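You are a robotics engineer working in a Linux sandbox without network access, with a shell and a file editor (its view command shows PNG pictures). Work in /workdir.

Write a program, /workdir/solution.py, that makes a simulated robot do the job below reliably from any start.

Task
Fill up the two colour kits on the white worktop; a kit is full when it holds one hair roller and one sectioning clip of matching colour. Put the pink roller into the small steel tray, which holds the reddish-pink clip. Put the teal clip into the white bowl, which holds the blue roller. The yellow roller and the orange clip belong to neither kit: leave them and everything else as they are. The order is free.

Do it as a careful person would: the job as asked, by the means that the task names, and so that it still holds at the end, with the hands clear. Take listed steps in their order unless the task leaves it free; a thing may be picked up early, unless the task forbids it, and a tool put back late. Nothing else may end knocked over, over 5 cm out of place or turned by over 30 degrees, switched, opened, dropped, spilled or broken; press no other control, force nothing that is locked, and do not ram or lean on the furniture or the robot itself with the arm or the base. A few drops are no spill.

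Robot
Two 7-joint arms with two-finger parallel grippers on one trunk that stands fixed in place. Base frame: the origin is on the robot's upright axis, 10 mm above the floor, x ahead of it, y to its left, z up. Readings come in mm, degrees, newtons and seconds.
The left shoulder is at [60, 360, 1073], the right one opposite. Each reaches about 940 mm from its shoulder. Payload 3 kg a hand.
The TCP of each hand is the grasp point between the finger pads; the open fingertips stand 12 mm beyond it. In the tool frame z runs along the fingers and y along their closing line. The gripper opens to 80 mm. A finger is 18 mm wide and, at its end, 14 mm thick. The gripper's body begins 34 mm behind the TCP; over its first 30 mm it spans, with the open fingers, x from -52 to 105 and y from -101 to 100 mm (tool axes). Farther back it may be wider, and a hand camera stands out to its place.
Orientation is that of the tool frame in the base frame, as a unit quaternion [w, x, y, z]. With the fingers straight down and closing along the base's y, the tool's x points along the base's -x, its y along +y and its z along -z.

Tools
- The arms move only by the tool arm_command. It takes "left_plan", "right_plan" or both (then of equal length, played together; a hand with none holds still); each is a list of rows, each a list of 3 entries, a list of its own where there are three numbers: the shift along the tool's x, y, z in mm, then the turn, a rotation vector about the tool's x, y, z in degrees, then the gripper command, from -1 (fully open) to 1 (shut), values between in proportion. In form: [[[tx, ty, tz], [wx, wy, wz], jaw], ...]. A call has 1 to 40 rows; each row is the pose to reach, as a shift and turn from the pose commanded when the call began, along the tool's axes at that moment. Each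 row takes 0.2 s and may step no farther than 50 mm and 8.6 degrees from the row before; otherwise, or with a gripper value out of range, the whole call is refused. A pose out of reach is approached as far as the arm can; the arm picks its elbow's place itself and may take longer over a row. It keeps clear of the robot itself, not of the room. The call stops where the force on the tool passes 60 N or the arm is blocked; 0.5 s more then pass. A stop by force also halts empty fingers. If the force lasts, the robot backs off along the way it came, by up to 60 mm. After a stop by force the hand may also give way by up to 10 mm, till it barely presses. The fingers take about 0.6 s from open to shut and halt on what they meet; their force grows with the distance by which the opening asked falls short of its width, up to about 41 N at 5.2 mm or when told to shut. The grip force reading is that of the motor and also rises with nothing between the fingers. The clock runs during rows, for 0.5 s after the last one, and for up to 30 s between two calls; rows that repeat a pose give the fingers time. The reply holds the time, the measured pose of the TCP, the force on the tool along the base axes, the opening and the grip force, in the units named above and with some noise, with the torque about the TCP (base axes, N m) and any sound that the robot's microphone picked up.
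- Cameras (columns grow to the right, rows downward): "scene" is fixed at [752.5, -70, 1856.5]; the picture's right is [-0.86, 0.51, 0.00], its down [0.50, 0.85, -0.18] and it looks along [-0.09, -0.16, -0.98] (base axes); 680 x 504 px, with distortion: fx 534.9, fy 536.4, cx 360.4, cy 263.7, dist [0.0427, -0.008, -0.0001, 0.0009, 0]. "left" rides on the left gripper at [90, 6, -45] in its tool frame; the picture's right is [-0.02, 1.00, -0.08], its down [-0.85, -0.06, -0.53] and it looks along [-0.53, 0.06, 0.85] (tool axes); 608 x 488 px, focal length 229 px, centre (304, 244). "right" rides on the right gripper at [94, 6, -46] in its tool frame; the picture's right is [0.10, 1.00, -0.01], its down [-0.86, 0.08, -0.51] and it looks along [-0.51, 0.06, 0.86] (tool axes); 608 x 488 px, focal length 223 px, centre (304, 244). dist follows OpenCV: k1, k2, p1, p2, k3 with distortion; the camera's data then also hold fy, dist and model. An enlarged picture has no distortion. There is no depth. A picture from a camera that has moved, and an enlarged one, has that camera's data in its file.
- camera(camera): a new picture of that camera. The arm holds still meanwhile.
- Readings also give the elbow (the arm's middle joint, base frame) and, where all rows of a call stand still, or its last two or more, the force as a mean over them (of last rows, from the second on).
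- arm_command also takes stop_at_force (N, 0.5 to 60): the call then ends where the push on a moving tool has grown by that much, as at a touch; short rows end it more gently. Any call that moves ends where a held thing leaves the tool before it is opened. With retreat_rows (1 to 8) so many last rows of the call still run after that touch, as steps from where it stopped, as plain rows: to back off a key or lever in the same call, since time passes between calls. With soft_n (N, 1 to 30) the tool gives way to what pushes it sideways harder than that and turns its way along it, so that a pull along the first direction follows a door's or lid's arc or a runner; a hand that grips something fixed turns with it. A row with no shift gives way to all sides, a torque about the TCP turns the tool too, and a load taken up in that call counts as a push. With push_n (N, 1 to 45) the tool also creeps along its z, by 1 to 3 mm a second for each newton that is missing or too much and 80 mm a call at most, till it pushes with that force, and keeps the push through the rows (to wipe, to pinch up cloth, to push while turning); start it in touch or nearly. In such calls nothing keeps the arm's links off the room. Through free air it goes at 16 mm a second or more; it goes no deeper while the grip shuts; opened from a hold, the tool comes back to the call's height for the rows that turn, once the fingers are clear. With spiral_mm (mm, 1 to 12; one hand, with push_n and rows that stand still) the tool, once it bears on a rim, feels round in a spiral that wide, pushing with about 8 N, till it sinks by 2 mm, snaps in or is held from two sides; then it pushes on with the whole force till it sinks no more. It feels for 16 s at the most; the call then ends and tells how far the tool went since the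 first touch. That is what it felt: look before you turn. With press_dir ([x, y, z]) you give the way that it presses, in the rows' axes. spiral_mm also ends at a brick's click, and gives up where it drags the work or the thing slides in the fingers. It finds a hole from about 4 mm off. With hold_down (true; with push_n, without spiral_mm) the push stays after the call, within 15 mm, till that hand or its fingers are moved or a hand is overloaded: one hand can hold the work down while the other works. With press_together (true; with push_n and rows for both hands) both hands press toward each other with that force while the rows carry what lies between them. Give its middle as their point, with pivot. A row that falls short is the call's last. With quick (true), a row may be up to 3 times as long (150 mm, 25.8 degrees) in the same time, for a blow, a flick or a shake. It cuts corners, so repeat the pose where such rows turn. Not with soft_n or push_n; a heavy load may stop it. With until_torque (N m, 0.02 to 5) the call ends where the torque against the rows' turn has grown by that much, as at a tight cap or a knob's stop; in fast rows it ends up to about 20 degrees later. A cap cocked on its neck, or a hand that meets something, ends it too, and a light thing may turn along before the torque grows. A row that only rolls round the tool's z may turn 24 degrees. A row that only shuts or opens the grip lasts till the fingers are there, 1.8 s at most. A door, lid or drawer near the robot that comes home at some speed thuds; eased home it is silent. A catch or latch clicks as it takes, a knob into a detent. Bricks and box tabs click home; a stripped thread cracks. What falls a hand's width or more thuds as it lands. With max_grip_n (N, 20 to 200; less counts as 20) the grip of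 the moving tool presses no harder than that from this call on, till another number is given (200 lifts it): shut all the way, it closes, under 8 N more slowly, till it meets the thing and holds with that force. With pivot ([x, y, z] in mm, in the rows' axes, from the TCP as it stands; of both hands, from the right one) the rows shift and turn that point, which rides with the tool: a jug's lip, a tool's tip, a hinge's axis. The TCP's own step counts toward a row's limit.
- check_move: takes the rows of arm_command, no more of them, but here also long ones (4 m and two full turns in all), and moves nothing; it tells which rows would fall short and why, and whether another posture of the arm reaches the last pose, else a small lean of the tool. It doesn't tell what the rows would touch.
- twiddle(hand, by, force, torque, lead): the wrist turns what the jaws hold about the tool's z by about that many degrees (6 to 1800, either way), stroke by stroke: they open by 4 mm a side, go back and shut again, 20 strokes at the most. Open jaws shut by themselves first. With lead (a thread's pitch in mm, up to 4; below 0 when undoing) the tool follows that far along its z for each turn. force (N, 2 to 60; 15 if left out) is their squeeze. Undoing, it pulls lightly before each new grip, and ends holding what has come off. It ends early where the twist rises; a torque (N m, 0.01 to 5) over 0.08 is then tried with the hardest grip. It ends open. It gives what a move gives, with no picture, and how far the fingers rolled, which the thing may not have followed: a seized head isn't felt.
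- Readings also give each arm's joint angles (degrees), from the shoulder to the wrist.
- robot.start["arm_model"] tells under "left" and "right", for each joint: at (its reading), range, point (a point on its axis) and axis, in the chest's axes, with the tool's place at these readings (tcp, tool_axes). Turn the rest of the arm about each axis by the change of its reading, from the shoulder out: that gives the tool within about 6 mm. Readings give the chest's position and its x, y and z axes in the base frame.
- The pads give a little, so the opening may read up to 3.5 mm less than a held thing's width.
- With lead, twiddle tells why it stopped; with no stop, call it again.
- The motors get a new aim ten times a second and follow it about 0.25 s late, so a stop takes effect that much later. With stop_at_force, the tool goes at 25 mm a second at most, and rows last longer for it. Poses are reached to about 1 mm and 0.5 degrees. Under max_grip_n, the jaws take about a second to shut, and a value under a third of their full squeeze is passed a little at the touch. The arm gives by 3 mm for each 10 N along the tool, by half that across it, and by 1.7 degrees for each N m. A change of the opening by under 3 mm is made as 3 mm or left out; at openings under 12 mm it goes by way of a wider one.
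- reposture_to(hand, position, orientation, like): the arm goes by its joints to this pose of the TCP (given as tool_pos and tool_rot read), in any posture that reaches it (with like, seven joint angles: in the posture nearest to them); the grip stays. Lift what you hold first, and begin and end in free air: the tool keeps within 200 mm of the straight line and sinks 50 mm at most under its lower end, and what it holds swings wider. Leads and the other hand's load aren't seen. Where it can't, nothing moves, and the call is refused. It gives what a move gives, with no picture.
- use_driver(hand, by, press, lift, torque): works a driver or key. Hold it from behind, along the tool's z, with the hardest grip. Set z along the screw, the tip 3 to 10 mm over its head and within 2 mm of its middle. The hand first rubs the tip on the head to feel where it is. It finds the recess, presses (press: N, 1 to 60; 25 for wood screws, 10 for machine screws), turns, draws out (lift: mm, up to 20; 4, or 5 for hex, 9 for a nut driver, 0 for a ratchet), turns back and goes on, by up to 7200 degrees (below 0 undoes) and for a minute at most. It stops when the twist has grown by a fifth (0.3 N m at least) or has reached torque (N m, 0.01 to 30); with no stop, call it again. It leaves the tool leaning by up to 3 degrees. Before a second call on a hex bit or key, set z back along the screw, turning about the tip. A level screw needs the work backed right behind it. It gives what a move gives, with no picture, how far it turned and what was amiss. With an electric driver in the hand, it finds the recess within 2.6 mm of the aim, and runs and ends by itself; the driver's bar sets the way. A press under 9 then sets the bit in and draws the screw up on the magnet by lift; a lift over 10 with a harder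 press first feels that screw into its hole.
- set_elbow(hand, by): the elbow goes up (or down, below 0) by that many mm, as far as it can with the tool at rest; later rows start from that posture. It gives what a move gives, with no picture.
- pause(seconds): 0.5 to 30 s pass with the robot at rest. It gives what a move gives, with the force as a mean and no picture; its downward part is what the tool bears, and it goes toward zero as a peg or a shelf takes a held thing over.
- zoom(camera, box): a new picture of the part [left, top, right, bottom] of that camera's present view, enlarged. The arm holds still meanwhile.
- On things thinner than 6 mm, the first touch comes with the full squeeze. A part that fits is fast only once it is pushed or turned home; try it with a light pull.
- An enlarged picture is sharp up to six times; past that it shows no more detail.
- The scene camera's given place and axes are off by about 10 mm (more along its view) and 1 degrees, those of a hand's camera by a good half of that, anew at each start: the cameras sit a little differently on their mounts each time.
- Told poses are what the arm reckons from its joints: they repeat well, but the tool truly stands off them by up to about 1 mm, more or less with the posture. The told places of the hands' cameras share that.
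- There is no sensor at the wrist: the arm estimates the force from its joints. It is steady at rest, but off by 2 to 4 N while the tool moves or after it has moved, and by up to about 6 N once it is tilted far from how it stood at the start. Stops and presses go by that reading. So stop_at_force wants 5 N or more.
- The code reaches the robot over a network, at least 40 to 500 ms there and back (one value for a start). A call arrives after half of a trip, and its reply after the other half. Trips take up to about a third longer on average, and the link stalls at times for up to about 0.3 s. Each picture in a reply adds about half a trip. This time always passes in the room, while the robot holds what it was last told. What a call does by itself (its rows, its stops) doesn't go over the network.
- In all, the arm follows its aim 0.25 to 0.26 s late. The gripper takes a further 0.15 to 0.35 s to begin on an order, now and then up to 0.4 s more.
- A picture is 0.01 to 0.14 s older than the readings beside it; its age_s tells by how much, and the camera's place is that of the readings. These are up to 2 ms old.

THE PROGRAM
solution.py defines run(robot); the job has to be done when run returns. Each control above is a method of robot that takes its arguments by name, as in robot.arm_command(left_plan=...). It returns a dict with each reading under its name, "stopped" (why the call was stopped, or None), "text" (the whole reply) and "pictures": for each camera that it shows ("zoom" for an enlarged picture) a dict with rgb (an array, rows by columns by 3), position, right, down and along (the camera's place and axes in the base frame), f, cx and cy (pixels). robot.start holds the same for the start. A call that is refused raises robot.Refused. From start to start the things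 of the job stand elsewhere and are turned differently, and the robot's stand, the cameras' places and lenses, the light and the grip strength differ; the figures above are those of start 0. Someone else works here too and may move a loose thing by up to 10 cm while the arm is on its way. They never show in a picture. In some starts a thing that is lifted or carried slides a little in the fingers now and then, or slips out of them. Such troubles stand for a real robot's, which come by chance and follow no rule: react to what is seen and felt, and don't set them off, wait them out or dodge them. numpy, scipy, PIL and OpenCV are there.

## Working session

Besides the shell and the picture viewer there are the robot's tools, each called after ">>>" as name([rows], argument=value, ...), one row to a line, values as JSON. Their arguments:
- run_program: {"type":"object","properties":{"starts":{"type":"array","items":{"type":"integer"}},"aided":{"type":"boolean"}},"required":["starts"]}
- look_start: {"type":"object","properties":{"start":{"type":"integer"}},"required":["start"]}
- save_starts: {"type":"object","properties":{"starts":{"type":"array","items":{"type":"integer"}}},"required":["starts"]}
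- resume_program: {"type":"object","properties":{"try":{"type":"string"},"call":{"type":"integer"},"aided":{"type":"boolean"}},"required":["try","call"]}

Start 0 reads:
time: 0.0
left_tool_pos: [567.6, 67.6, 1248.8]
left_tool_rot: [-0.001, 0.0, 1.0, -0.001]
left_ft_force: [0.0, 0.0, 0.0]
left_ft_torque: [0.0, 0.0, 0.0]
left_gripper_width: 80.0
left_grip_force: 0.0
left_joint angles: [20.4, 5.6, 10.1, 85.4, -0.9, 89.1, 30.6]
left_elbow: [160.1, 307.1, 1380.1]
right_tool_pos: [451.5, -273.9, 1221.9]
right_tool_rot: [0.0, 0.001, 1.0, 0.0]
right_ft_force: [0.0, 0.0, 0.0]
right_ft_torque: [0.0, 0.0, 0.0]
right_gripper_width: 80.0
right_grip_force: 0.1
right_joint angles: [5.8, -28.5, 5.1, 124.8, 2.5, 83.7, 10.1]
right_elbow: [-19.0, -361.1, 1389.8]
chest position: [-0.1, 0.1, 1072.9]
chest axes: [[1.0, -0.0001, 0.0], [0.0001, 1.0, 0.0], [0.0, 0.0, 1.0]]
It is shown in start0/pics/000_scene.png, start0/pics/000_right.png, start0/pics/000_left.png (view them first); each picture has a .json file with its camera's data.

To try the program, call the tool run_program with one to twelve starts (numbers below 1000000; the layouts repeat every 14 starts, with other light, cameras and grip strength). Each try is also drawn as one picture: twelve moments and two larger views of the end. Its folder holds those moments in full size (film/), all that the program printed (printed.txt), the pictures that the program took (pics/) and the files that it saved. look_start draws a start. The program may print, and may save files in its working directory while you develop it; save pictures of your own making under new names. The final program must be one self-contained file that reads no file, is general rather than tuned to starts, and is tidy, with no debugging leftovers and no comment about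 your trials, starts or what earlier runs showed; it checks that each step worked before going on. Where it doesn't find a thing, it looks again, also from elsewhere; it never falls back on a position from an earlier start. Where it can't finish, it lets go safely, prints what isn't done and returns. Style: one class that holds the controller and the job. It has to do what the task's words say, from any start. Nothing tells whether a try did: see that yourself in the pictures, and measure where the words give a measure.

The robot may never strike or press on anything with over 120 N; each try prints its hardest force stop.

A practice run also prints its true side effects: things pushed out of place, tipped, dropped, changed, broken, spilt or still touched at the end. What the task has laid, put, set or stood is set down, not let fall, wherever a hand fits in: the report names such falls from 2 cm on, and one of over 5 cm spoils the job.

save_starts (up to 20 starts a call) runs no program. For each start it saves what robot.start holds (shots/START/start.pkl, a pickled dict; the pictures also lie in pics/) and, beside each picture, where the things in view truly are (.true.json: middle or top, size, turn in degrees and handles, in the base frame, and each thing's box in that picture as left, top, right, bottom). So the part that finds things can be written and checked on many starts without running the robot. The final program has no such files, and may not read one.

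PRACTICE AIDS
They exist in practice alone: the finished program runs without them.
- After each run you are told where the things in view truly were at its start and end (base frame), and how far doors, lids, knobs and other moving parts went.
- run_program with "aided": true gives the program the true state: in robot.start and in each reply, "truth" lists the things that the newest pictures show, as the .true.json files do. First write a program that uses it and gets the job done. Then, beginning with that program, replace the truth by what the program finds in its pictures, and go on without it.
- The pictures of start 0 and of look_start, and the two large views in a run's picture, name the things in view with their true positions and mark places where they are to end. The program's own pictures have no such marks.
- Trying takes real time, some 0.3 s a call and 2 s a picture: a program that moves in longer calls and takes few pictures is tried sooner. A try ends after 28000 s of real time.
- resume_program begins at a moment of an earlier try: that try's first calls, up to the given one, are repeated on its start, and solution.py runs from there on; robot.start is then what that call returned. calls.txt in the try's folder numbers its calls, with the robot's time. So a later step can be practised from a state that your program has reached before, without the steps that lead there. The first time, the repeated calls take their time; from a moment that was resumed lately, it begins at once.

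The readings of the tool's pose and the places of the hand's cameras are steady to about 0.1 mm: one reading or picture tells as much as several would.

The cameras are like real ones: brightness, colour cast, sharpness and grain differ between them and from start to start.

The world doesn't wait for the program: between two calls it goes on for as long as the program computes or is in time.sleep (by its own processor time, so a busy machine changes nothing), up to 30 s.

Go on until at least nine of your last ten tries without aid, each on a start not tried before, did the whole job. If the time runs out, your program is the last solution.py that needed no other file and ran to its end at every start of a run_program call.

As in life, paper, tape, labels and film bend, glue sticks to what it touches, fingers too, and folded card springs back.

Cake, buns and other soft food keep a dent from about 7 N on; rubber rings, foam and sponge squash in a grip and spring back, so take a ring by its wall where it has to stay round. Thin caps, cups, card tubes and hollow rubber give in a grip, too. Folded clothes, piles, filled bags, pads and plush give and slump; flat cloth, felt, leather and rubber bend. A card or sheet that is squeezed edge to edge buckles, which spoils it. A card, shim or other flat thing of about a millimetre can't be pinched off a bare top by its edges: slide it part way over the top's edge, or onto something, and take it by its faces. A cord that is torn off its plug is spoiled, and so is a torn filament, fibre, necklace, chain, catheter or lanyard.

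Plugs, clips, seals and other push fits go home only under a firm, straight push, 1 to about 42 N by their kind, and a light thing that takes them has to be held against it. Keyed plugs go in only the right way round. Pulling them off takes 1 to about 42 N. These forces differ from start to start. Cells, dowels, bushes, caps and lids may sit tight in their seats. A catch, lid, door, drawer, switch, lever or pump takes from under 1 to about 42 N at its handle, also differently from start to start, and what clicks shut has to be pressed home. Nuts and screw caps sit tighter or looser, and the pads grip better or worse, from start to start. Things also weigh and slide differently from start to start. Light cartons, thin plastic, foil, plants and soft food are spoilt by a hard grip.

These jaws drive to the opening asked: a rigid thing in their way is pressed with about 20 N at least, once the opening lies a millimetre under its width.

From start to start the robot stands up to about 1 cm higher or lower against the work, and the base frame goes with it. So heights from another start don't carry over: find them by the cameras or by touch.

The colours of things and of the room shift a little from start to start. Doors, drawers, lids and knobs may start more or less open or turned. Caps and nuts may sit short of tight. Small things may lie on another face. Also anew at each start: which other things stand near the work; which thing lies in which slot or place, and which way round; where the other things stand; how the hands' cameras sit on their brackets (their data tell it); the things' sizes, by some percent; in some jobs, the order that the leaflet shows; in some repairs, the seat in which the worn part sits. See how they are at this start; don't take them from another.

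```bash
cd /workdir; ls -laR . | head -50; cat start0/pics/*.json; nproc; python3 -c "import cv2, scipy, numpy; print(cv2.__version__, scipy.__version__, numpy.__version__)"
```

```text
.:
total 16
drwxr-xr-x  4 agent agent 4096 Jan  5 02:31 .
drwxr-xr-x 22 root  root  4096 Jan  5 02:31 ..
drwxr-xr-x  2 agent agent 4096 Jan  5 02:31 pics
drwxr-xr-x  3 agent agent 4096 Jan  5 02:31 start0

./pics:
total 8
drwxr-xr-x 2 agent agent 4096 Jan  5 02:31 .
drwxr-xr-x 4 agent agent 4096 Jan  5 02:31 ..

./start0:
total 12
drwxr-xr-x 3 agent agent 4096 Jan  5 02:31 .
drwxr-xr-x 4 agent agent 4096 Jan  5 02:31 ..
drwxr-xr-x 2 agent agent 4096 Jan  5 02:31 pics

./start0/pics:
total 1280
drwxr-xr-x 2 agent agent   4096 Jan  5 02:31 .
drwxr-xr-x 3 agent agent   4096 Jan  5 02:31 ..
-rw-r--r-- 1 agent agent    193 Jan  1  1970 000_left.json
-rw-r--r-- 1 agent agent 335819 Jan  1  1970 000_left.png
-rw-r--r-- 1 agent agent    197 Jan  1  1970 000_right.json
-rw-r--r-- 1 agent agent 455011 Jan  1  1970 000_right.png
-rw-r--r-- 1 agent agent    273 Jan  1  1970 000_scene.json
-rw-r--r-- 1 agent agent 493223 Jan  1  1970 000_scene.png
{"position": [477.9, 74.8, 1293.5], "right": [0.0201, 0.9967, 0.0797], "down": [0.8477, -0.0592, 0.5272], "along": [0.53, 0.0569, -0.8461], "f": 228.9, "cx": 304.0, "cy": 244.0, "age_s": 0.091}{"position": [358.3, -268.1, 1267.4], "right": [-0.0953, 0.9954, 0.0105], "down": [0.8563, 0.0766, 0.5107], "along": [0.5075, 0.0576, -0.8598], "f": 223.4, "cx": 304.0, "cy": 244.0, "age_s": 0.096}{"position": [752.5, -70.0, 1856.5], "right": [-0.8614, 0.5079, 0.0], "down": [0.4995, 0.8472, -0.1812], "along": [-0.092, -0.1561, -0.9834], "f": 534.9, "cx": 360.4, "cy": 263.7, "fy": 536.4, "dist": [0.0427, -0.008, -0.0001, 0.0009, 0], "model": "radial", "age_s": 0.074}2
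4.12.0 1.16.1 2.3.5
```

View /workdir/start0/pics/000_scene.png

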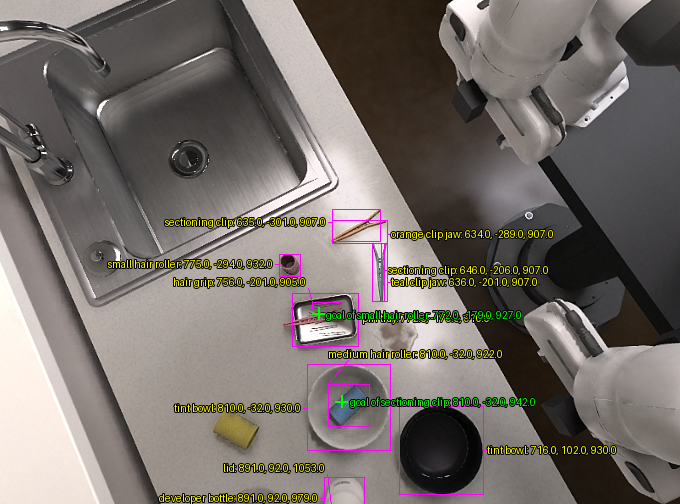

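View /workdir/start0/pics/000_right.png

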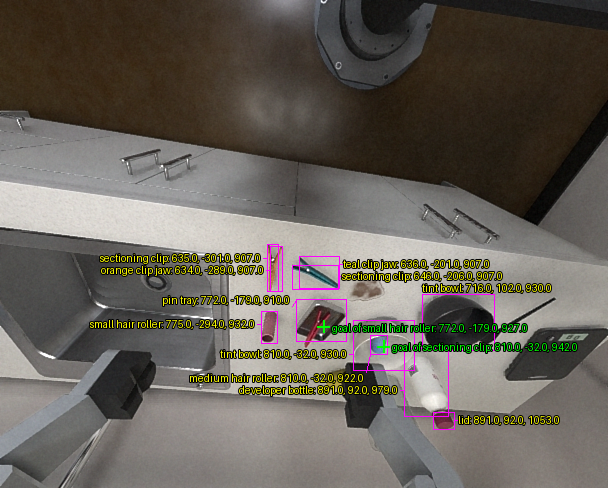

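View /workdir/start0/pics/000_left.png

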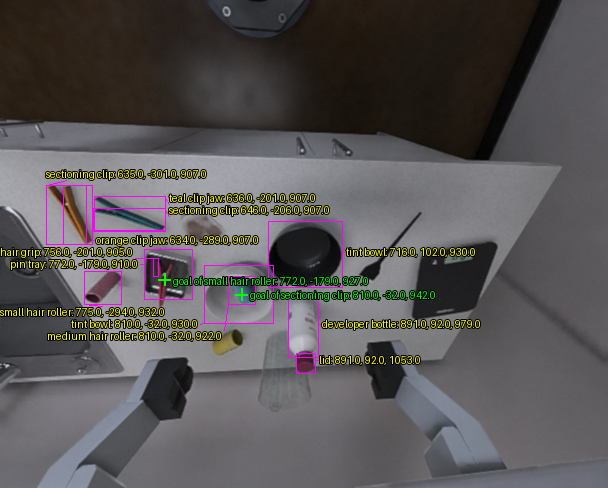

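>>> save_starts(starts=[0,1,2,3,4,5,6,7,8,9,10,11,12,13,14,15,16,17,18,19])

```text
shots/0: start.pkl, pics/000_scene.true.json, pics/000_right.true.json, pics/000_left.true.json
shots/1: start.pkl, pics/000_scene.true.json, pics/000_right.true.json, pics/000_left.true.json
shots/2: start.pkl, pics/000_scene.true.json, pics/000_right.true.json, pics/000_left.true.json
shots/3: start.pkl, pics/000_scene.true.json, pics/000_right.true.json, pics/000_left.true.json
shots/4: start.pkl, pics/000_scene.true.json, pics/000_right.true.json, pics/000_left.true.json
shots/5: start.pkl, pics/000_scene.true.json, pics/000_right.true.json, pics/000_left.true.json
shots/6: start.pkl, pics/000_scene.true.json, pics/000_right.true.json, pics/000_left.true.json
shots/7: start.pkl, pics/000_scene.true.json, pics/000_right.true.json, pics/000_left.true.json
shots/8: start.pkl, pics/000_scene.true.json, pics/000_right.true.json, pics/000_left.true.json
shots/9: start.pkl, pics/000_scene.true.json, pics/000_right.true.json, pics/000_left.true.json
shots/10: start.pkl, pics/000_scene.true.json, pics/000_right.true.json, pics/000_left.true.json
shots/11: start.pkl, pics/000_scene.true.json, pics/000_right.true.json, pics/000_left.true.json
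shots/12: start.pkl, pics/000_scene.true.json, pics/000_right.true.json, pics/000_left.true.json
shots/13: start.pkl, pics/000_scene.true.json, pics/000_right.true.json, pics/000_left.true.json
shots/14: start.pkl, pics/000_scene.true.json, pics/000_right.true.json, pics/000_left.true.json
shots/15: start.pkl, pics/000_scene.true.json, pics/000_right.true.json, pics/000_left.true.json
shots/16: start.pkl, pics/000_scene.true.json, pics/000_right.true.json, pics/000_left.true.json
shots/17: start.pkl, pics/000_scene.true.json, pics/000_right.true.json, pics/000_left.true.json
shots/18: start.pkl, pics/000_scene.true.json, pics/000_right.true.json, pics/000_left.true.json
shots/19: start.pkl, pics/000_scene.true.json, pics/000_right.true.json, pics/000_left.true.json
```

```bash
cd /workdir; ls -R shots/0; cat shots/0/pics/000_scene.true.json; echo; python3 -c "
import pickle
s=pickle.load(open('shots/0/start.pkl','rb'))
for k,v in s.items():
    if k=='pictures':
        for c,p in v.items():
            print(c,{a:(b if a!='rgb' else b.shape) for a,b in p.items()})
    else: print(k,repr(v))
"
```

```text
shots/0:
pics
start.pkl

shots/0/pics:
000_left.json
000_left.png
000_left.true.json
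000_right.json
000_right.png
000_right.true.json
000_scene.json
000_scene.png
000_scene.true.json
{"time_s": 0.0, "things": [{"name": "small hair roller", "centre": [775.0, -294.0, 932.0], "size": [63.0, 27.0, 27.0], "yaw": -161.0, "tilt": 90, "foot_top_z": [900.0, 963.0], "box": [279, 254, 300, 276]}, {"name": "pin tray", "centre": [772.0, -179.0, 910.0], "size": [110.0, 80.0, 20.0], "yaw": 158.0, "tilt": 0, "foot_top_z": [900.0, 920.0], "box": [292, 293, 358, 346]}, {"name": "sectioning clip", "centre": [646.0, -206.0, 907.0], "size": [107.0, 14.0, 13.0], "yaw": -119.0, "tilt": 1, "foot_top_z": [900.0, 913.0], "box": [372, 243, 384, 301]}, {"name": "tint bowl", "centre": [810.0, -32.0, 930.0], "size": [136.0, 133.0, 60.0], "yaw": -168.0, "tilt": 0, "foot_top_z": [900.0, 961.0], "box": [307, 364, 390, 450]}, {"name": "tint bowl", "centre": [716.0, 102.0, 930.0], "size": [136.0, 133.0, 60.0], "yaw": 177.0, "tilt": 0, "foot_top_z": [900.0, 961.0], "box": [399, 406, 483, 494]}, {"name": "orange clip jaw", "centre": [634.0, -289.0, 907.0], "moves": "turns", "axis": [0.0, 0.01, 1.0], "pivot": [613.0, -293.0, 900.0], "now": -0.0, "shut_open": [0.0, 32.0], "box": [332, 220, 387, 243]}, {"name": "sectioning clip", "centre": [635.0, -301.0, 907.0], "size": [107.0, 14.0, 13.0], "yaw": 177.0, "tilt": 1, "foot_top_z": [900.0, 913.0], "box": [332, 209, 380, 241]}, {"name": "teal clip jaw", "centre": [636.0, -201.0, 907.0], "moves": "turns", "axis": [-0.01, 0.01, 1.0], "pivot": [630.0, -221.0, 900.0], "now": -0.0, "shut_open": [0.0, 32.0], "box": [381, 243, 387, 301]}, {"name": "lid", "centre": [891.0, 92.0, 1053.0], "size": [35.0, 35.0, 18.0], "yaw": -150.0, "tilt": 0, "foot_top_z": [1044.0, 1062.0], "box": [331, 505, 355, 534]}, {"name": "medium hair roller", "centre": [810.0, -32.0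, 922.0], "size": [63.0, 35.0, 35.0], "yaw": -168.0, "tilt": 0, "foot_top_z": [904.0, 939.0], "box": [328, 384, 369, 426]}, {"name": "developer bottle", "centre": [891.0, 92.0, 979.0], "size": [60.0, 60.0, 158.0], "yaw": -150.0, "tilt": 0, "foot_top_z": [900.0, 1058.0], "box": [324, 477, 364, 534]}, {"name": "hair grip", "centre": [756.0, -201.0, 905.0], "size": [52.0, 5.0, 2.0], "yaw": 158.0, "tilt": 0, "foot_top_z": [904.0, 906.0], "box": [312, 302, 341, 309]}]}
stopped None
text 'time: 0.0\nleft_tool_pos: [567.6, 67.6, 1248.8]\nleft_tool_rot: [-0.001, 0.0, 1.0, -0.001]\nleft_ft_force: [0.0, 0.0, 0.0]\nleft_ft_torque: [0.0, 0.0, 0.0]\nleft_gripper_width: 80.0\nleft_grip_force: 0.0\nleft_joint angles: [20.4, 5.6, 10.1, 85.4, -0.9, 89.1, 30.6]\nleft_elbow: [160.1, 307.1, 1380.1]\nright_tool_pos: [451.5, -273.9, 1221.9]\nright_tool_rot: [0.0, 0.001, 1.0, 0.0]\nright_ft_force: [0.0, 0.0, 0.0]\nright_ft_torque: [0.0, 0.0, 0.0]\nright_gripper_width: 80.0\nright_grip_force: 0.1\nright_joint angles: [5.8, -28.5, 5.1, 124.8, 2.5, 83.7, 10.1]\nright_elbow: [-19.0, -361.1, 1389.8]\nchest position: [-0.1, 0.1, 1072.9]\nchest axes: [[1.0, -0.0001, 0.0], [0.0001, 1.0, 0.0], [0.0, 0.0, 1.0]]'
time 0.0
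left_tool_pos [567.6, 67.6, 1248.8]
left_tool_rot [-0.001, 0.0, 1.0, -0.001]
left_ft_force [0.0, 0.0, 0.0]
left_ft_torque [0.0, 0.0, 0.0]
left_gripper_width 80.0
left_grip_force 0.0
left_joint angles [20.4, 5.6, 10.1, 85.4, -0.9, 89.1, 30.6]
left_elbow [160.1, 307.1, 1380.1]
right_tool_pos [451.5, -273.9, 1221.9]
right_tool_rot [0.0, 0.001, 1.0, 0.0]
right_ft_force [0.0, 0.0, 0.0]
right_ft_torque [0.0, 0.0, 0.0]
right_gripper_width 80.0
right_grip_force 0.1
right_joint angles [5.8, -28.5, 5.1, 124.8, 2.5, 83.7, 10.1]
right_elbow [-19.0, -361.1, 1389.8]
chest position [-0.1, 0.1, 1072.9]
chest axes [[1.0, -0.0001, 0.0], [0.0001, 1.0, 0.0], [0.0, 0.0, 1.0]]
scene {'position': array([ 752.5,  -70. , 1856.5]), 'right': array([-0.8614,  0.5079,  0.    ]), 'down': array([ 0.4995,  0.8472, -0.1812]), 'along': array([-0.092 , -0.1561, -0.9834]), 'f': 534.9, 'cx': 360.4, 'cy': 263.7, 'fy': 536.4, 'dist': array([ 0.0427, -0.008 , -0.0001,  0.0009,  0.    ]), 'model': 'radial', 'age_s': 0.074, 'rgb': (504, 680, 3)}
right {'position': array([ 358.3, -268.1, 1267.4]), 'right': array([-0.0953,  0.9954,  0.0105]), 'down': array([0.8563, 0.0766, 0.5107]), 'along': array([ 0.5075,  0.0576, -0.8598]), 'f': 223.4, 'cx': 304.0, 'cy': 244.0, 'age_s': 0.096, 'rgb': (488, 608, 3)}
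left {'position': array([ 477.9,   74.8, 1293.5]), 'right': array([0.0201, 0.9967, 0.0797]), 'down': array([ 0.8477, -0.0592,  0.5272]), 'along': array([ 0.53  ,  0.0569, -0.8461]), 'f': 228.9, 'cx': 304.0, 'cy': 244.0, 'age_s': 0.091, 'rgb': (488, 608, 3)}
arm_model {'left': {'at': [20.44, 5.6, 10.15, 85.42, -0.9, 89.08, 30.56], 'range': [[-164.0, 164.0], [-99.0, 99.0], [-164.0, 164.0], [6.0, 174.0], [-164.0, 164.0], [-33.0, 179.0], [-209.0, 119.0]], 'point': [[60.0, 360.0, 0.0], [60.0, 360.0, 0.0], [88.9, 349.2, 314.5], [159.5, 307.4, 306.6], [492.0, 112.7, 382.8], [492.0, 112.7, 382.8], [567.7, 67.9, 275.8]], 'axis': [[0.0, 0.0, -1.0], [0.3493, 0.937, 0.0], [-0.0914, 0.0341, -0.9952], [0.5081, 0.8611, -0.0172], [-0.861, 0.5084, 0.0163], [0.5084, 0.8611, -0.0015], [0.0009, 0.0012, 1.0]], 'slides': [False, False, False, False, False, False, False], 'tcp': [567.6, 67.7, 175.8], 'tool_axes': [[-1.0, -0.0001, 0.0009], [-0.0001, 1.0, -0.0012], [-0.0009, -0.0012, -1.0]]}, 'right': {'at': [5.81, -28.51, 5.09, 124.8, 2.49, 83.66, 10.09], 'range': [[-164.0, 164.0], [-99.0, 99.0], [-164.0, 164.0], [6.0, 174.0], [-164.0, 164.0], [-33.0, 179.0], [-209.0, 119.0]], 'point': [[60.0, -360.0, 0.0], [60.0, -360.0, 0.0], [-90.0, -375.3, 277.7], [-18.9, -360.7, 316.9], [365.3, -289.2, 356.1], [365.3, -289.2, 356.1], [451.8, -273.9, 249.1]], 'axis': [[0.0, 0.0, 1.0], [-0.1012, 0.9949, 0.0], [-0.4748, -0.0483, 0.8788], [-0.1784, 0.983, -0.0424], [0.9787, 0.1729, -0.1111], [-0.1739, 0.9848, 0.0007], [-0.0008, 0.0006, -1.0]], 'slides': [False, False, False, False, False, False, False], 'tcp': [451.8, -273.8, 149.1], 'tool_axes': [[-1.0, 0.0014, 0.0008], [0.0014, 1.0, 0.0006], [-0.0008, 0.0006, -1.0]]}}
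```

```bash
cd /workdir; mkdir -p dev; cat > dev/mont.py <<'E'
import pickle,cv2,numpy as np,sys
def mont(ims,cols):
    h=max(i.shape[0] for i in ims); w=max(i.shape[1] for i in ims)
    rows=(len(ims)+cols-1)//cols
    M=np.zeros((rows*h,cols*w,3),np.uint8)
    for k,i in enumerate(ims):
        M[(k//cols)*h:(k//cols)*h+i.shape[0],(k%cols)*w:(k%cols)*w+i.shape[1]]=i
    return M
if __name__=='__main__':
  for cam in ['scene','left','right']:
    for g,ss in enumerate([range(0,6),range(6,12),range(12,18)]):
        ims=[]
        for s in ss:
            im=pickle.load(open(f'shots/{s}/start.pkl','rb'))['pictures'][cam]['rgb'][:,:,::-1].copy()
            cv2.putText(im,str(s),(10,30),0,1,(0,255,255),2)
            ims.append(im)
        cv2.imwrite(f'dev/m_{cam}_{g}.png',mont(ims,3))
E
python3 dev/mont.py
cat > dev/truth.py <<'E'
import json,glob
def truth(s):
    out=[]
    for c in ['scene','left','right']:
        for t in json.load(open(f'/workdir/shots/{s}/pics/000_{c}.true.json'))['things']:
            if not any(o['name']==t['name'] and o.get('centre')==t.get('centre') for o in out):
                t=dict(t); t['cams']=c[0]; out.append(t)
            else:
                for o in out:
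                    if o['name']==t['name'] and o.get('centre')==t.get('centre'): o['cams']+=c[0]
    return out
if __name__=='__main__':
    import sys,pickle
    for s in sys.argv[1:]:
        st=pickle.load(open(f'/workdir/shots/{s}/start.pkl','rb'))
        print('==',s,st['left_tool_pos'],st['right_tool_pos'],st['pictures']['scene']['position'])
        for t in sorted(truth(s),key=lambda t:t['name']):
            print('  ',t['name'],[int(x) for x in t.get('centre')],t.get('size'),t.get('yaw'),t.get('tilt'),t.get('foot_top_z'),t['cams'])
E
python3 dev/truth.py 0 1 2 3 14 15
```

```text
== 0 [567.6, 67.6, 1248.8] [451.5, -273.9, 1221.9] [ 752.5  -70.  1856.5]
   developer bottle [891, 92, 979] [60.0, 60.0, 158.0] -150.0 0 [900.0, 1058.0] slr
   hair grip [756, -201, 905] [52.0, 5.0, 2.0] 158.0 0 [904.0, 906.0] slr
   lid [891, 92, 1053] [35.0, 35.0, 18.0] -150.0 0 [1044.0, 1062.0] slr
   medium hair roller [810, -32, 922] [63.0, 35.0, 35.0] -168.0 0 [904.0, 939.0] slr
   orange clip jaw [634, -289, 907] None None None None slr
   pin tray [772, -179, 910] [110.0, 80.0, 20.0] 158.0 0 [900.0, 920.0] slr
   sectioning clip [646, -206, 907] [107.0, 14.0, 13.0] -119.0 1 [900.0, 913.0] slr
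   sectioning clip [635, -301, 907] [107.0, 14.0, 13.0] 177.0 1 [900.0, 913.0] slr
   small hair roller [775, -294, 932] [63.0, 27.0, 27.0] -161.0 90 [900.0, 963.0] slr
   teal clip jaw [636, -201, 907] None None None None slr
   tint bowl [810, -32, 930] [136.0, 133.0, 60.0] -168.0 0 [900.0, 961.0] slr
   tint bowl [716, 102, 930] [136.0, 133.0, 60.0] 177.0 0 [900.0, 961.0] slr
== 1 [492.0, 264.1, 1229.4] [524.1, -185.4, 1184.7] [ 810.3  -46.4 1827.8]
   hair grip [839, -62, 907] [52.0, 5.0, 2.0] -179.0 0 [906.0, 908.0] slr
   hair grip [838, -36, 907] [52.0, 5.0, 2.0] -174.0 0 [906.0, 908.0] slr
   hair grip [850, -49, 907] [52.0, 5.0, 2.0] 176.0 0 [906.0, 908.0] slr
   kitchen scale tare button [698, 509, 922] None None None None slr
   lid [900, 328, 1055] [35.0, 35.0, 18.0] -125.0 0 [1046.0, 1064.0] slr
   orange clip jaw [688, -163, 909] None None None None slr
   pin tray [845, -35, 912] [110.0, 80.0, 20.0] -179.0 0 [902.0, 922.0] slr
   sectioning clip [652, 60, 909] [107.0, 14.0, 13.0] -6.0 1 [902.0, 916.0] slr
   sectioning clip [689, -175, 909] [107.0, 14.0, 13.0] -178.0 1 [902.0, 916.0] slr
   small hair roller [666, -68, 934] [63.0, 27.0, 27.0] 104.0 90 [902.0, 965.0] slr
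   teal clip jaw [652, 49, 909] None None None None slr
   tint bowl [830, 115, 933] [136.0, 133.0, 60.0] -179.0 0 [902.0, 963.0] slr
   tint bowl [733, 233, 933] [136.0, 133.0, 60.0] -178.0 0 [902.0, 963.0] slr
   tint brush [672, 386, 905] [210.0, 42.0, 5.0] -146.0 0 [902.0, 907.0] slr
== 2 [490.1, 153.6, 1275.4] [460.5, -232.8, 1274.7] [ 876.   -53.9 1827. ]
   lid [796, 314, 1061] [35.0, 35.0, 18.0] -133.0 0 [1052.0, 1070.0] slr
   medium hair roller [739, 108, 930] [63.0, 35.0, 35.0] -163.0 0 [912.0, 947.0] slr
   orange clip jaw [609, -175, 915] None None None None slr
   pin tray [734, -42, 918] [110.0, 80.0, 20.0] 169.0 0 [908.0, 928.0] slr
   sectioning clip [599, -105, 915] [107.0, 14.0, 13.0] 68.0 1 [908.0, 922.0] slr
   sectioning clip [611, -186, 915] [107.0, 14.0, 13.0] -173.0 1 [908.0, 922.0] slr
   small hair roller [585, 11, 940] [63.0, 27.0, 27.0] 114.0 90 [908.0, 971.0] slr
   teal clip jaw [610, -108, 915] None None None None slr
   tint bowl [739, 108, 939] [136.0, 133.0, 60.0] -163.0 0 [908.0, 969.0] slr
   tint bowl [621, 225, 939] [136.0, 133.0, 60.0] -173.0 0 [908.0, 969.0] slr
   tint brush [564, 371, 911] [210.0, 42.0, 5.0] -146.0 0 [908.0, 913.0] slr
== 3 [639.5, 191.3, 1238.1] [637.6, -265.2, 1250.5] [ 857.4  -11.9 1863.2]
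   developer bottle [740, 324, 989] [60.0, 60.0, 158.0] -65.0 0 [910.0, 1068.0] slr
   hair grip [743, -104, 914] [50.0, 5.0, 2.0] 180.0 0 [914.0, 915.0] slr
   hair grip [755, -91, 914] [50.0, 5.0, 2.0] 175.0 0 [914.0, 915.0] slr
   lid [740, 324, 1062] [35.0, 35.0, 18.0] -65.0 0 [1053.0, 1071.0] slr
   measuring jug [900, 248, 982] [173.0, 120.0, 145.0] 43.0 0 [910.0, 1055.0] slr
   medium hair roller [746, 116, 931] [63.0, 35.0, 35.0] -159.0 0 [914.0, 948.0] slr
   orange clip jaw [603, -155, 916] None None None None slr
   pin tray [749, -78, 920] [110.0, 80.0, 20.0] 180.0 0 [910.0, 930.0] slr
   pink clip jaw [767, -76, 930] None None None None slr
   sectioning clip [585, -23, 916] [107.0, 14.0, 13.0] -20.0 1 [910.0, 923.0] slr
   sectioning clip [605, -166, 916] [107.0, 14.0, 13.0] -176.0 1 [910.0, 923.0] slr
   sectioning clip [768, -87, 930] [107.0, 14.0, 13.0] 180.0 11 [914.0, 946.0] slr
   small hair roller [735, -223, 923] [63.0, 27.0, 27.0] -166.0 0 [910.0, 937.0] slr
   teal clip jaw [582, -34, 916] None None None None slr
   tint bowl [746, 116, 940] [136.0, 133.0, 60.0] -159.0 0 [910.0, 970.0] slr
   tint bowl [636, 243, 940] [136.0, 133.0, 60.0] -176.0 0 [910.0, 970.0] slr
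== 14 [529.7, 48.1, 1281.9] [472.6, -283.3, 1186.9] [ 827.3   93.7 1812.9]
   hair grip [756, -201, 905] [52.0, 5.0, 2.0] 158.0 0 [904.0, 906.0] slr
   hair grip [766, -177, 905] [52.0, 5.0, 2.0] 163.0 0 [904.0, 906.0] slr
   hair grip [782, -170, 905] [52.0, 5.0, 2.0] 158.0 0 [904.0, 906.0] slr
   hair grip [776, -153, 905] [52.0, 5.0, 2.0] 153.0 0 [904.0, 906.0] slr
   lid [891, 92, 1053] [35.0, 35.0, 18.0] -150.0 0 [1044.0, 1062.0] slr
   orange clip jaw [634, -289, 907] None None None None slr
   pin tray [772, -179, 910] [110.0, 80.0, 20.0] 158.0 0 [900.0, 920.0] slr
   pink clip jaw [790, -182, 920] None None None None slr
   sectioning clip [646, -206, 907] [107.0, 14.0, 13.0] -119.0 1 [900.0, 913.0] slr
   sectioning clip [635, -301, 907] [107.0, 14.0, 13.0] 177.0 1 [900.0, 913.0] slr
   sectioning clip [787, -193, 921] [107.0, 14.0, 13.0] 159.0 11 [904.0, 937.0] slr
   small hair roller [776, -294, 932] [63.0, 27.0, 27.0] -161.0 90 [900.0, 963.0] slr
   teal clip jaw [636, -201, 907] None None None None slr
   tint bowl [810, -32, 930] [136.0, 133.0, 60.0] -168.0 0 [900.0, 961.0] slr
   tint bowl [716, 102, 930] [136.0, 133.0, 60.0] 177.0 0 [900.0, 961.0] slr
== 15 [537.9, 252.6, 1189.4] [564.2, -190.7, 1261.5] [ 683.2  246.2 1823.5]
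   developer bottle [900, 328, 981] [60.0, 60.0, 158.0] -125.0 0 [902.0, 1060.0] slr
   kitchen scale tare button [698, 509, 922] None None None None slr
   lid [900, 328, 1055] [35.0, 35.0, 18.0] -125.0 0 [1046.0, 1064.0] slr
   medium hair roller [830, 116, 924] [63.0, 35.0, 35.0] -179.0 0 [906.0, 941.0] slr
   orange clip jaw [688, -163, 909] None None None None slr
   pin tray [845, -35, 912] [110.0, 80.0, 20.0] -179.0 0 [902.0, 922.0] slr
   sectioning clip [652, 60, 909] [107.0, 14.0, 13.0] -6.0 1 [902.0, 916.0] slr
   sectioning clip [689, -175, 909] [107.0, 14.0, 13.0] -178.0 1 [902.0, 916.0] slr
   small hair roller [666, -68, 934] [63.0, 27.0, 27.0] 104.0 90 [902.0, 965.0] slr
   teal clip jaw [652, 49, 909] None None None None slr
   tint bowl [830, 115, 933] [136.0, 133.0, 60.0] -179.0 0 [902.0, 963.0] slr
   tint bowl [733, 233, 933] [136.0, 133.0, 60.0] -178.0 0 [902.0, 963.0] slr
   tint brush [672, 386, 905] [210.0, 42.0, 5.0] -146.0 0 [902.0, 907.0] slr
```

View /workdir/dev/m_scene_0.png

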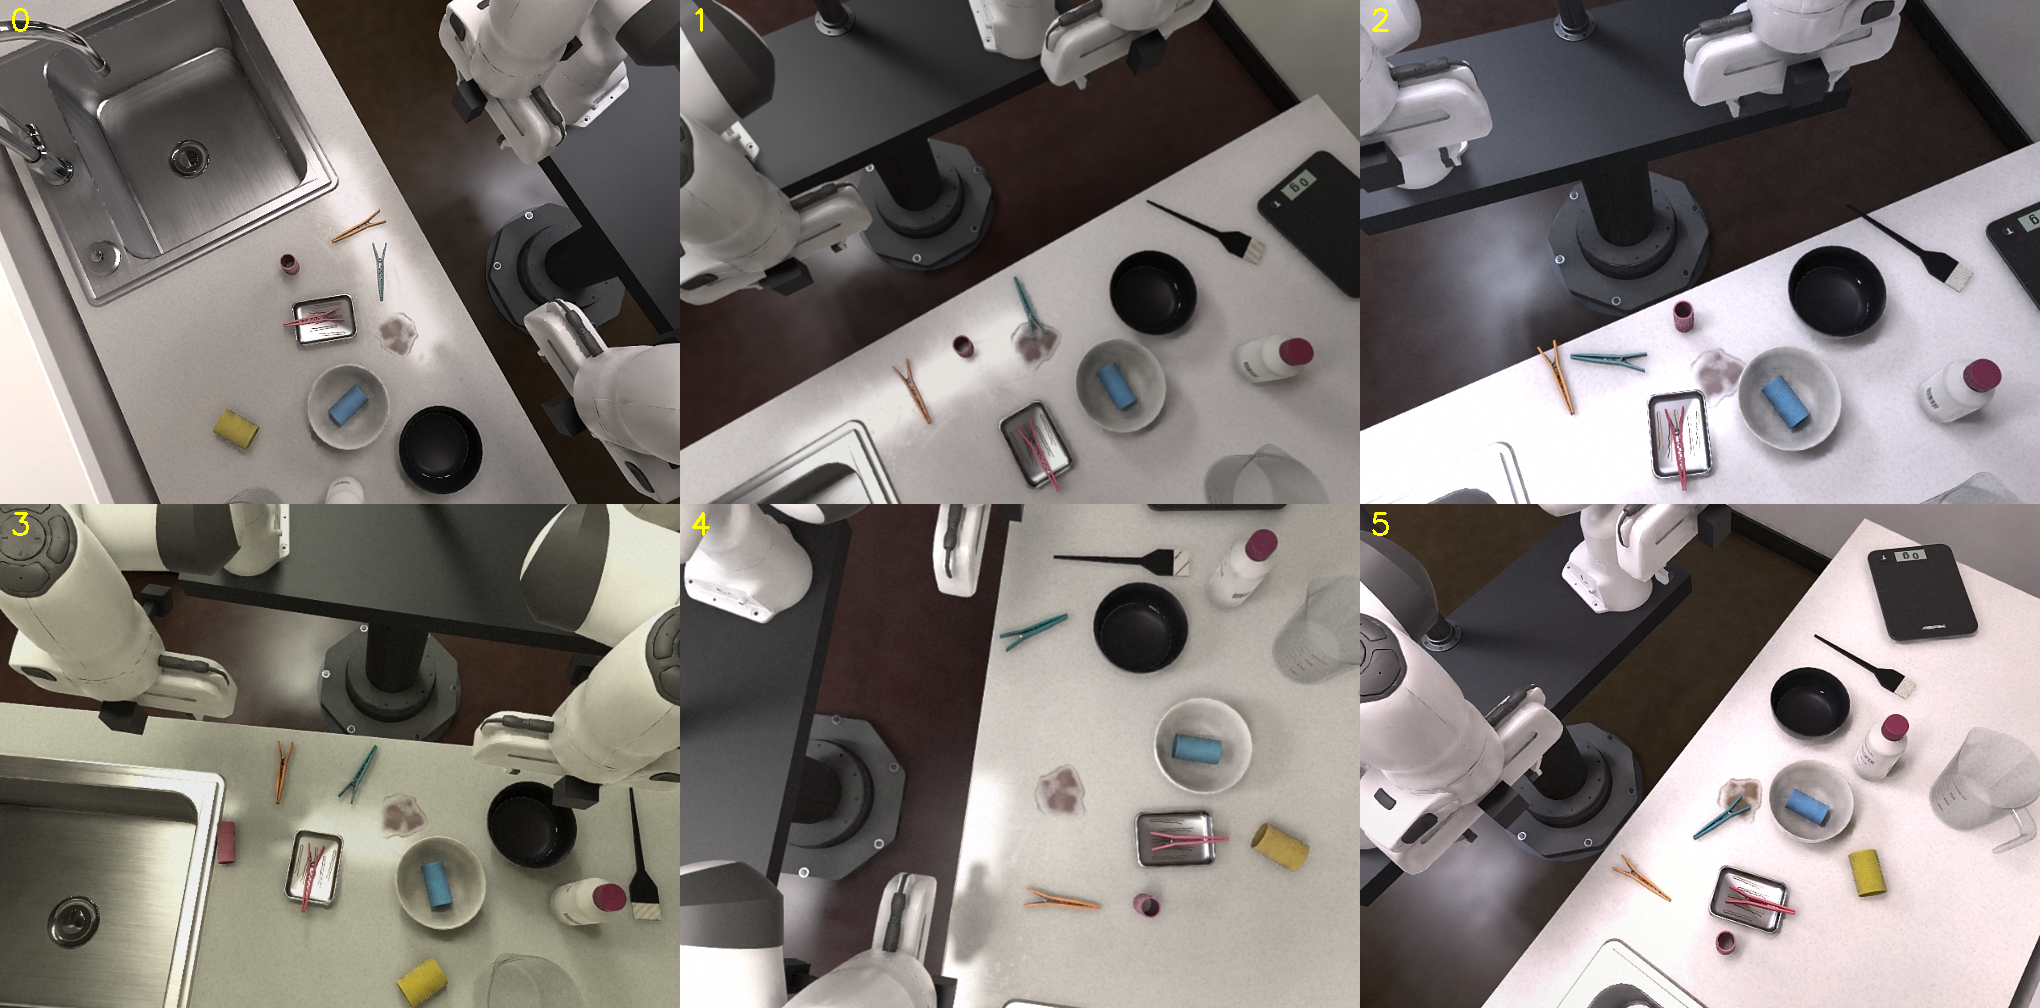

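View /workdir/dev/m_scene_1.png

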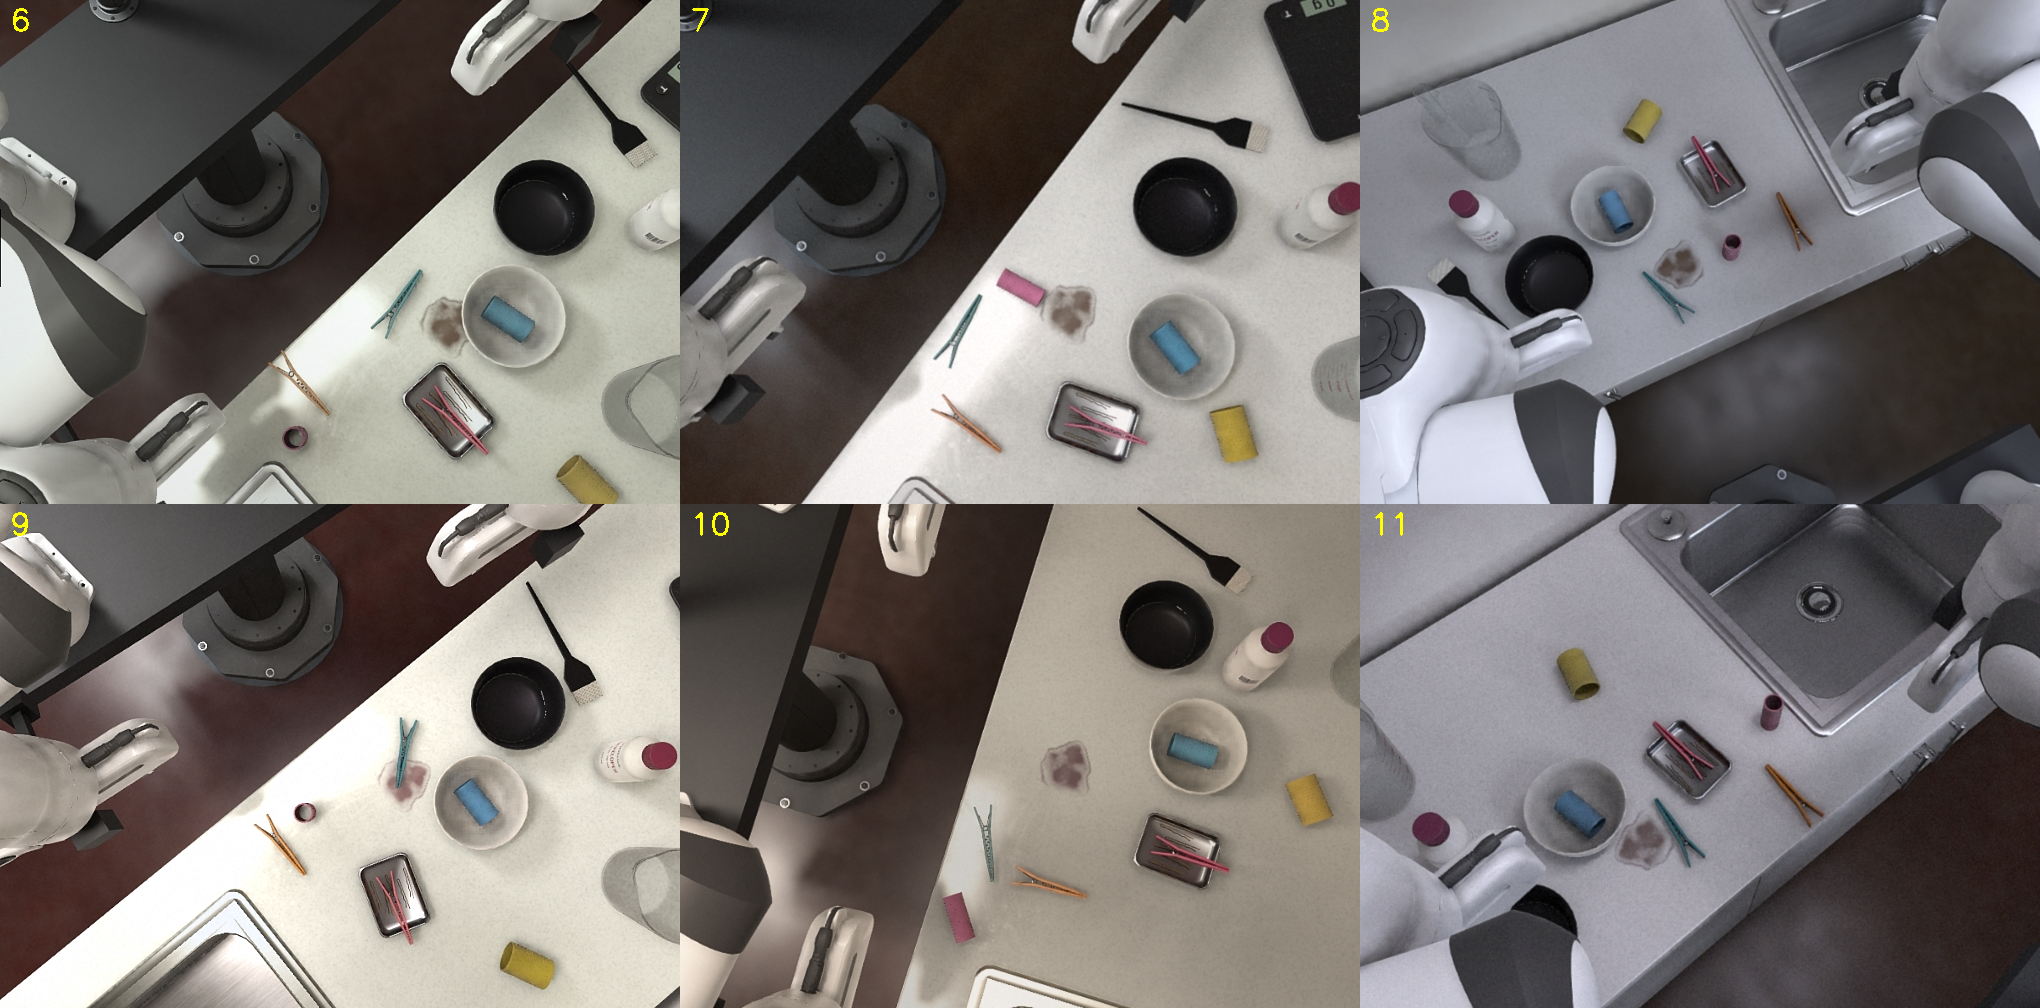

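View /workdir/dev/m_scene_2.png

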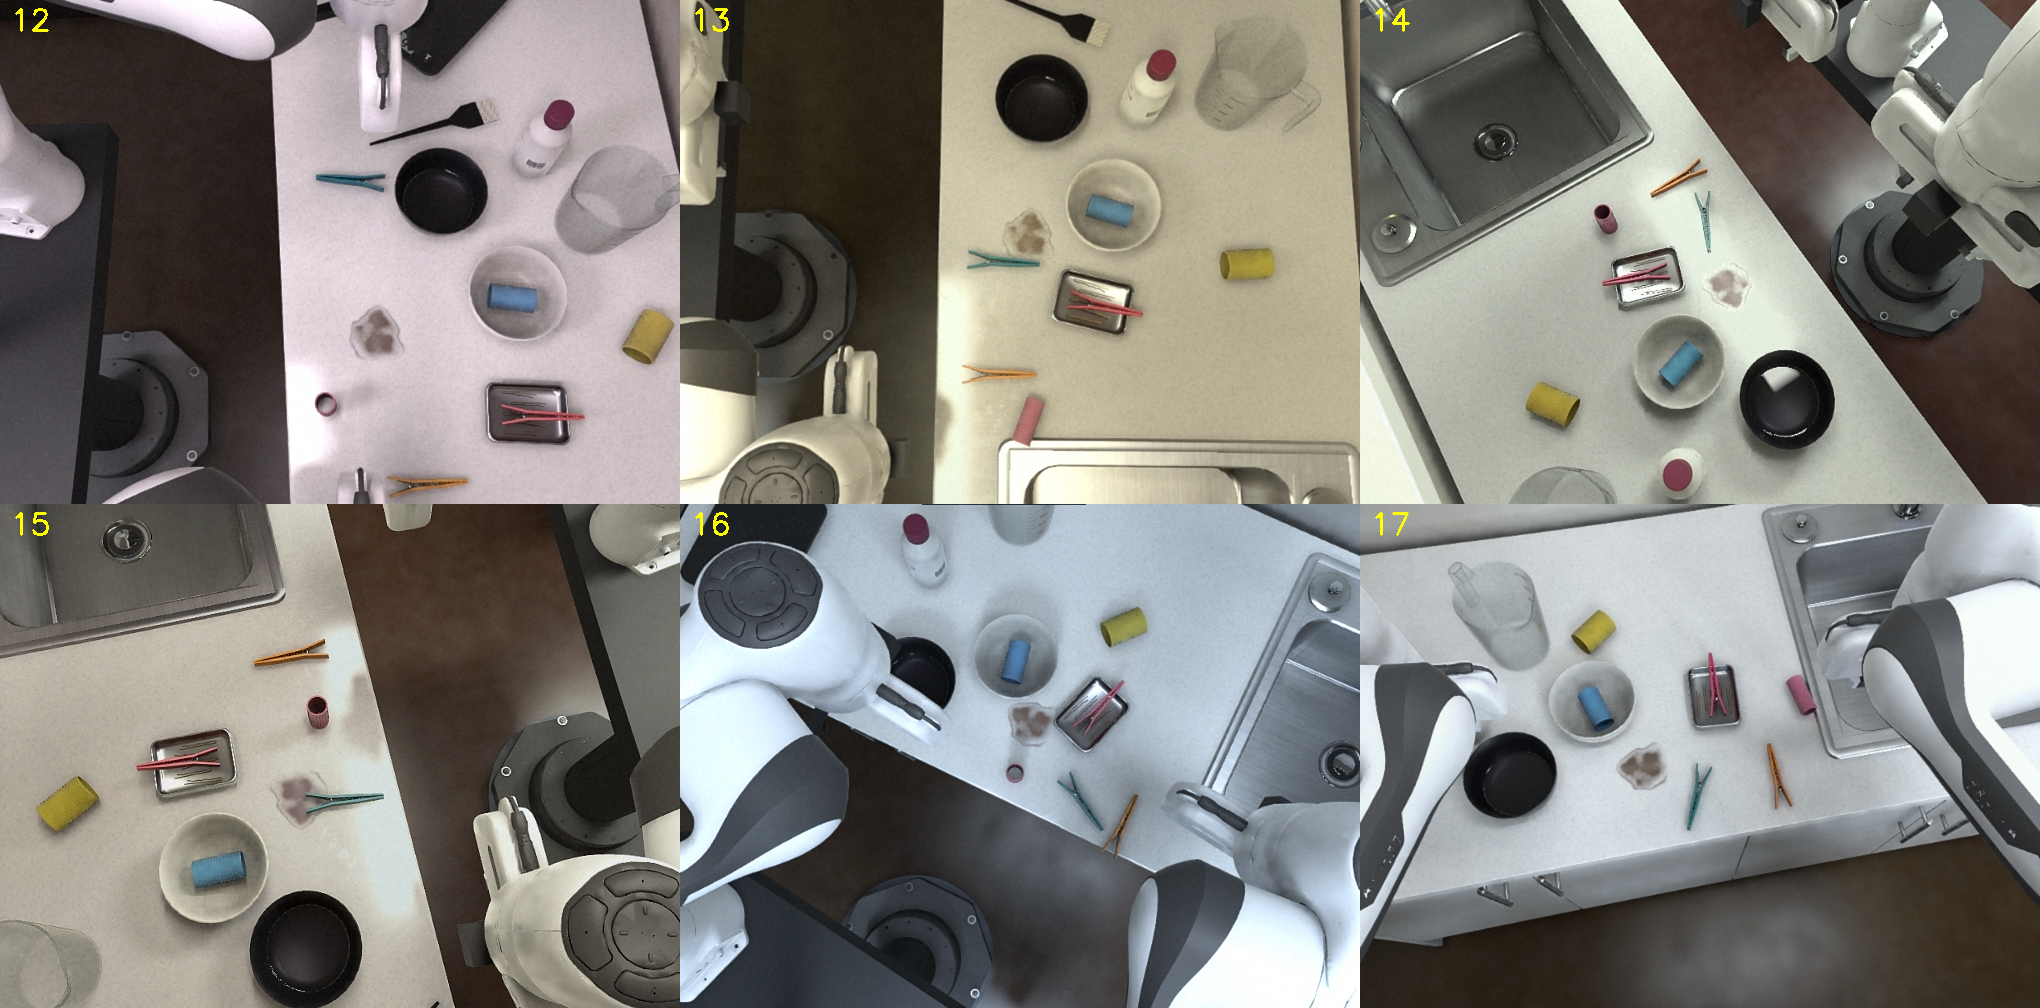

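```bash
cd /workdir; cat > dev/tab.py <<'E'
import sys,pickle,numpy as np
sys.path.insert(0,'dev')
from truth import truth
for s in range(20):
    T=truth(s)
    g=lambda n:[t for t in T if t['name']==n]
    f=lambda t:(f"{[int(x) for x in t['centre']]} y{t['yaw']:.0f} t{t['tilt']}" if t else None)
    jaw=g('teal clip jaw')
    clip=min(g('sectioning clip'),key=lambda t:np.linalg.norm(np.subtract(t['centre'],jaw[0]['centre'])))
    tray=g('pin tray')[0]
    bowl=min(g('tint bowl'),key=lambda t:t['centre'][1])
    lid=g('lid')
    print(s,'roller',f(g('small hair roller')[0]),g('small hair roller')[0]['size'][:2],'clip',f(clip),'tray',f(tray),tray['size'][0],'bowl',f(bowl),'lid',lid[0]['centre'] if lid else None, 'jug',[j['centre'] for j in g('measuring jug')])
E
python3 dev/tab.py
```

```text
0 roller [775, -294, 932] y-161 t90 [63.0, 27.0] clip [646, -206, 907] y-119 t1 tray [772, -179, 910] y158 t0 110.0 bowl [810, -32, 930] y-168 t0 lid [891.0, 92.0, 1053.0] jug []
1 roller [666, -68, 934] y104 t90 [63.0, 27.0] clip [652, 60, 909] y-6 t1 tray [845, -35, 912] y-179 t0 110.0 bowl [830, 115, 933] y-179 t0 lid [900.0, 328.0, 1055.0] jug []
2 roller [585, 11, 940] y114 t90 [63.0, 27.0] clip [599, -105, 915] y68 t1 tray [734, -42, 918] y169 t0 110.0 bowl [739, 108, 939] y-163 t0 lid [796.0, 314.0, 1061.0] jug []
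3 roller [735, -223, 923] y-166 t0 [63.0, 27.0] clip [585, -23, 916] y-20 t1 tray [749, -78, 920] y180 t0 110.0 bowl [746, 116, 940] y-159 t0 lid [740.0, 324.0, 1062.0] jug [[900.0, 248.0, 982.0]]
4 roller [768, -106, 946] y-176 t90 [63.0, 27.0] clip [557, 266, 921] y-147 t1 tray [799, -8, 924] y-169 t0 110.0 bowl [812, 124, 945] y-180 t0 lid [833.0, 380.0, 1067.0] jug []
5 roller [762, -138, 941] y157 t90 [63.0, 27.0] clip [629, 11, 916] y74 t1 tray [749, -65, 919] y-158 t0 110.0 bowl [735, 113, 940] y-172 t0 lid [776.0, 249.0, 1062.0] jug []
6 roller [633, -260, 941] y-131 t90 [63.0, 27.0] clip [603, -33, 916] y-78 t1 tray [746, -90, 919] y178 t0 110.0 bowl [715, 54, 940] y-168 t0 lid [765.0, 295.0, 1062.0] jug []
7 roller [621, -12, 920] y-168 t0 [63.0, 27.0] clip [602, -106, 913] y-78 t1 tray [808, -85, 916] y-158 t0 110.0 bowl [827, 60, 937] y168 t0 lid [854.0, 303.0, 1059.0] jug []
8 roller [644, -117, 943] y88 t90 [63.0, 27.0] clip [626, 4, 918] y-160 t1 tray [779, -151, 922] y-175 t0 110.0 bowl [785, 27, 942] y-178 t0 lid [839.0, 221.0, 1064.0] jug []
9 roller [625, -152, 941] y-60 t90 [63.0, 27.0] clip [627, 15, 916] y137 t1 tray [799, -109, 919] y167 t0 110.0 bowl [752, 68, 940] y-176 t0 lid [819.0, 278.0, 1062.0] jug []
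10 roller [574, -350, 933] y-58 t0 [63.0, 27.0] clip [582, -245, 926] y111 t1 tray [850, -193, 929] y172 t0 110.0 bowl [844, -48, 949] y174 t0 lid None jug []Traceback (most recent call last):
  File "/workdir/dev/tab.py", line 9, in <module>
    clip=min(g('sectioning clip'),key=lambda t:np.linalg.norm(np.subtract(t['centre'],jaw[0]['centre'])))
  File "/workdir/dev/tab.py", line 9, in <lambda>
    clip=min(g('sectioning clip'),key=lambda t:np.linalg.norm(np.subtract(t['centre'],jaw[0]['centre'])))
                                                                                      ~~~^^^
IndexError: list index out of range
```

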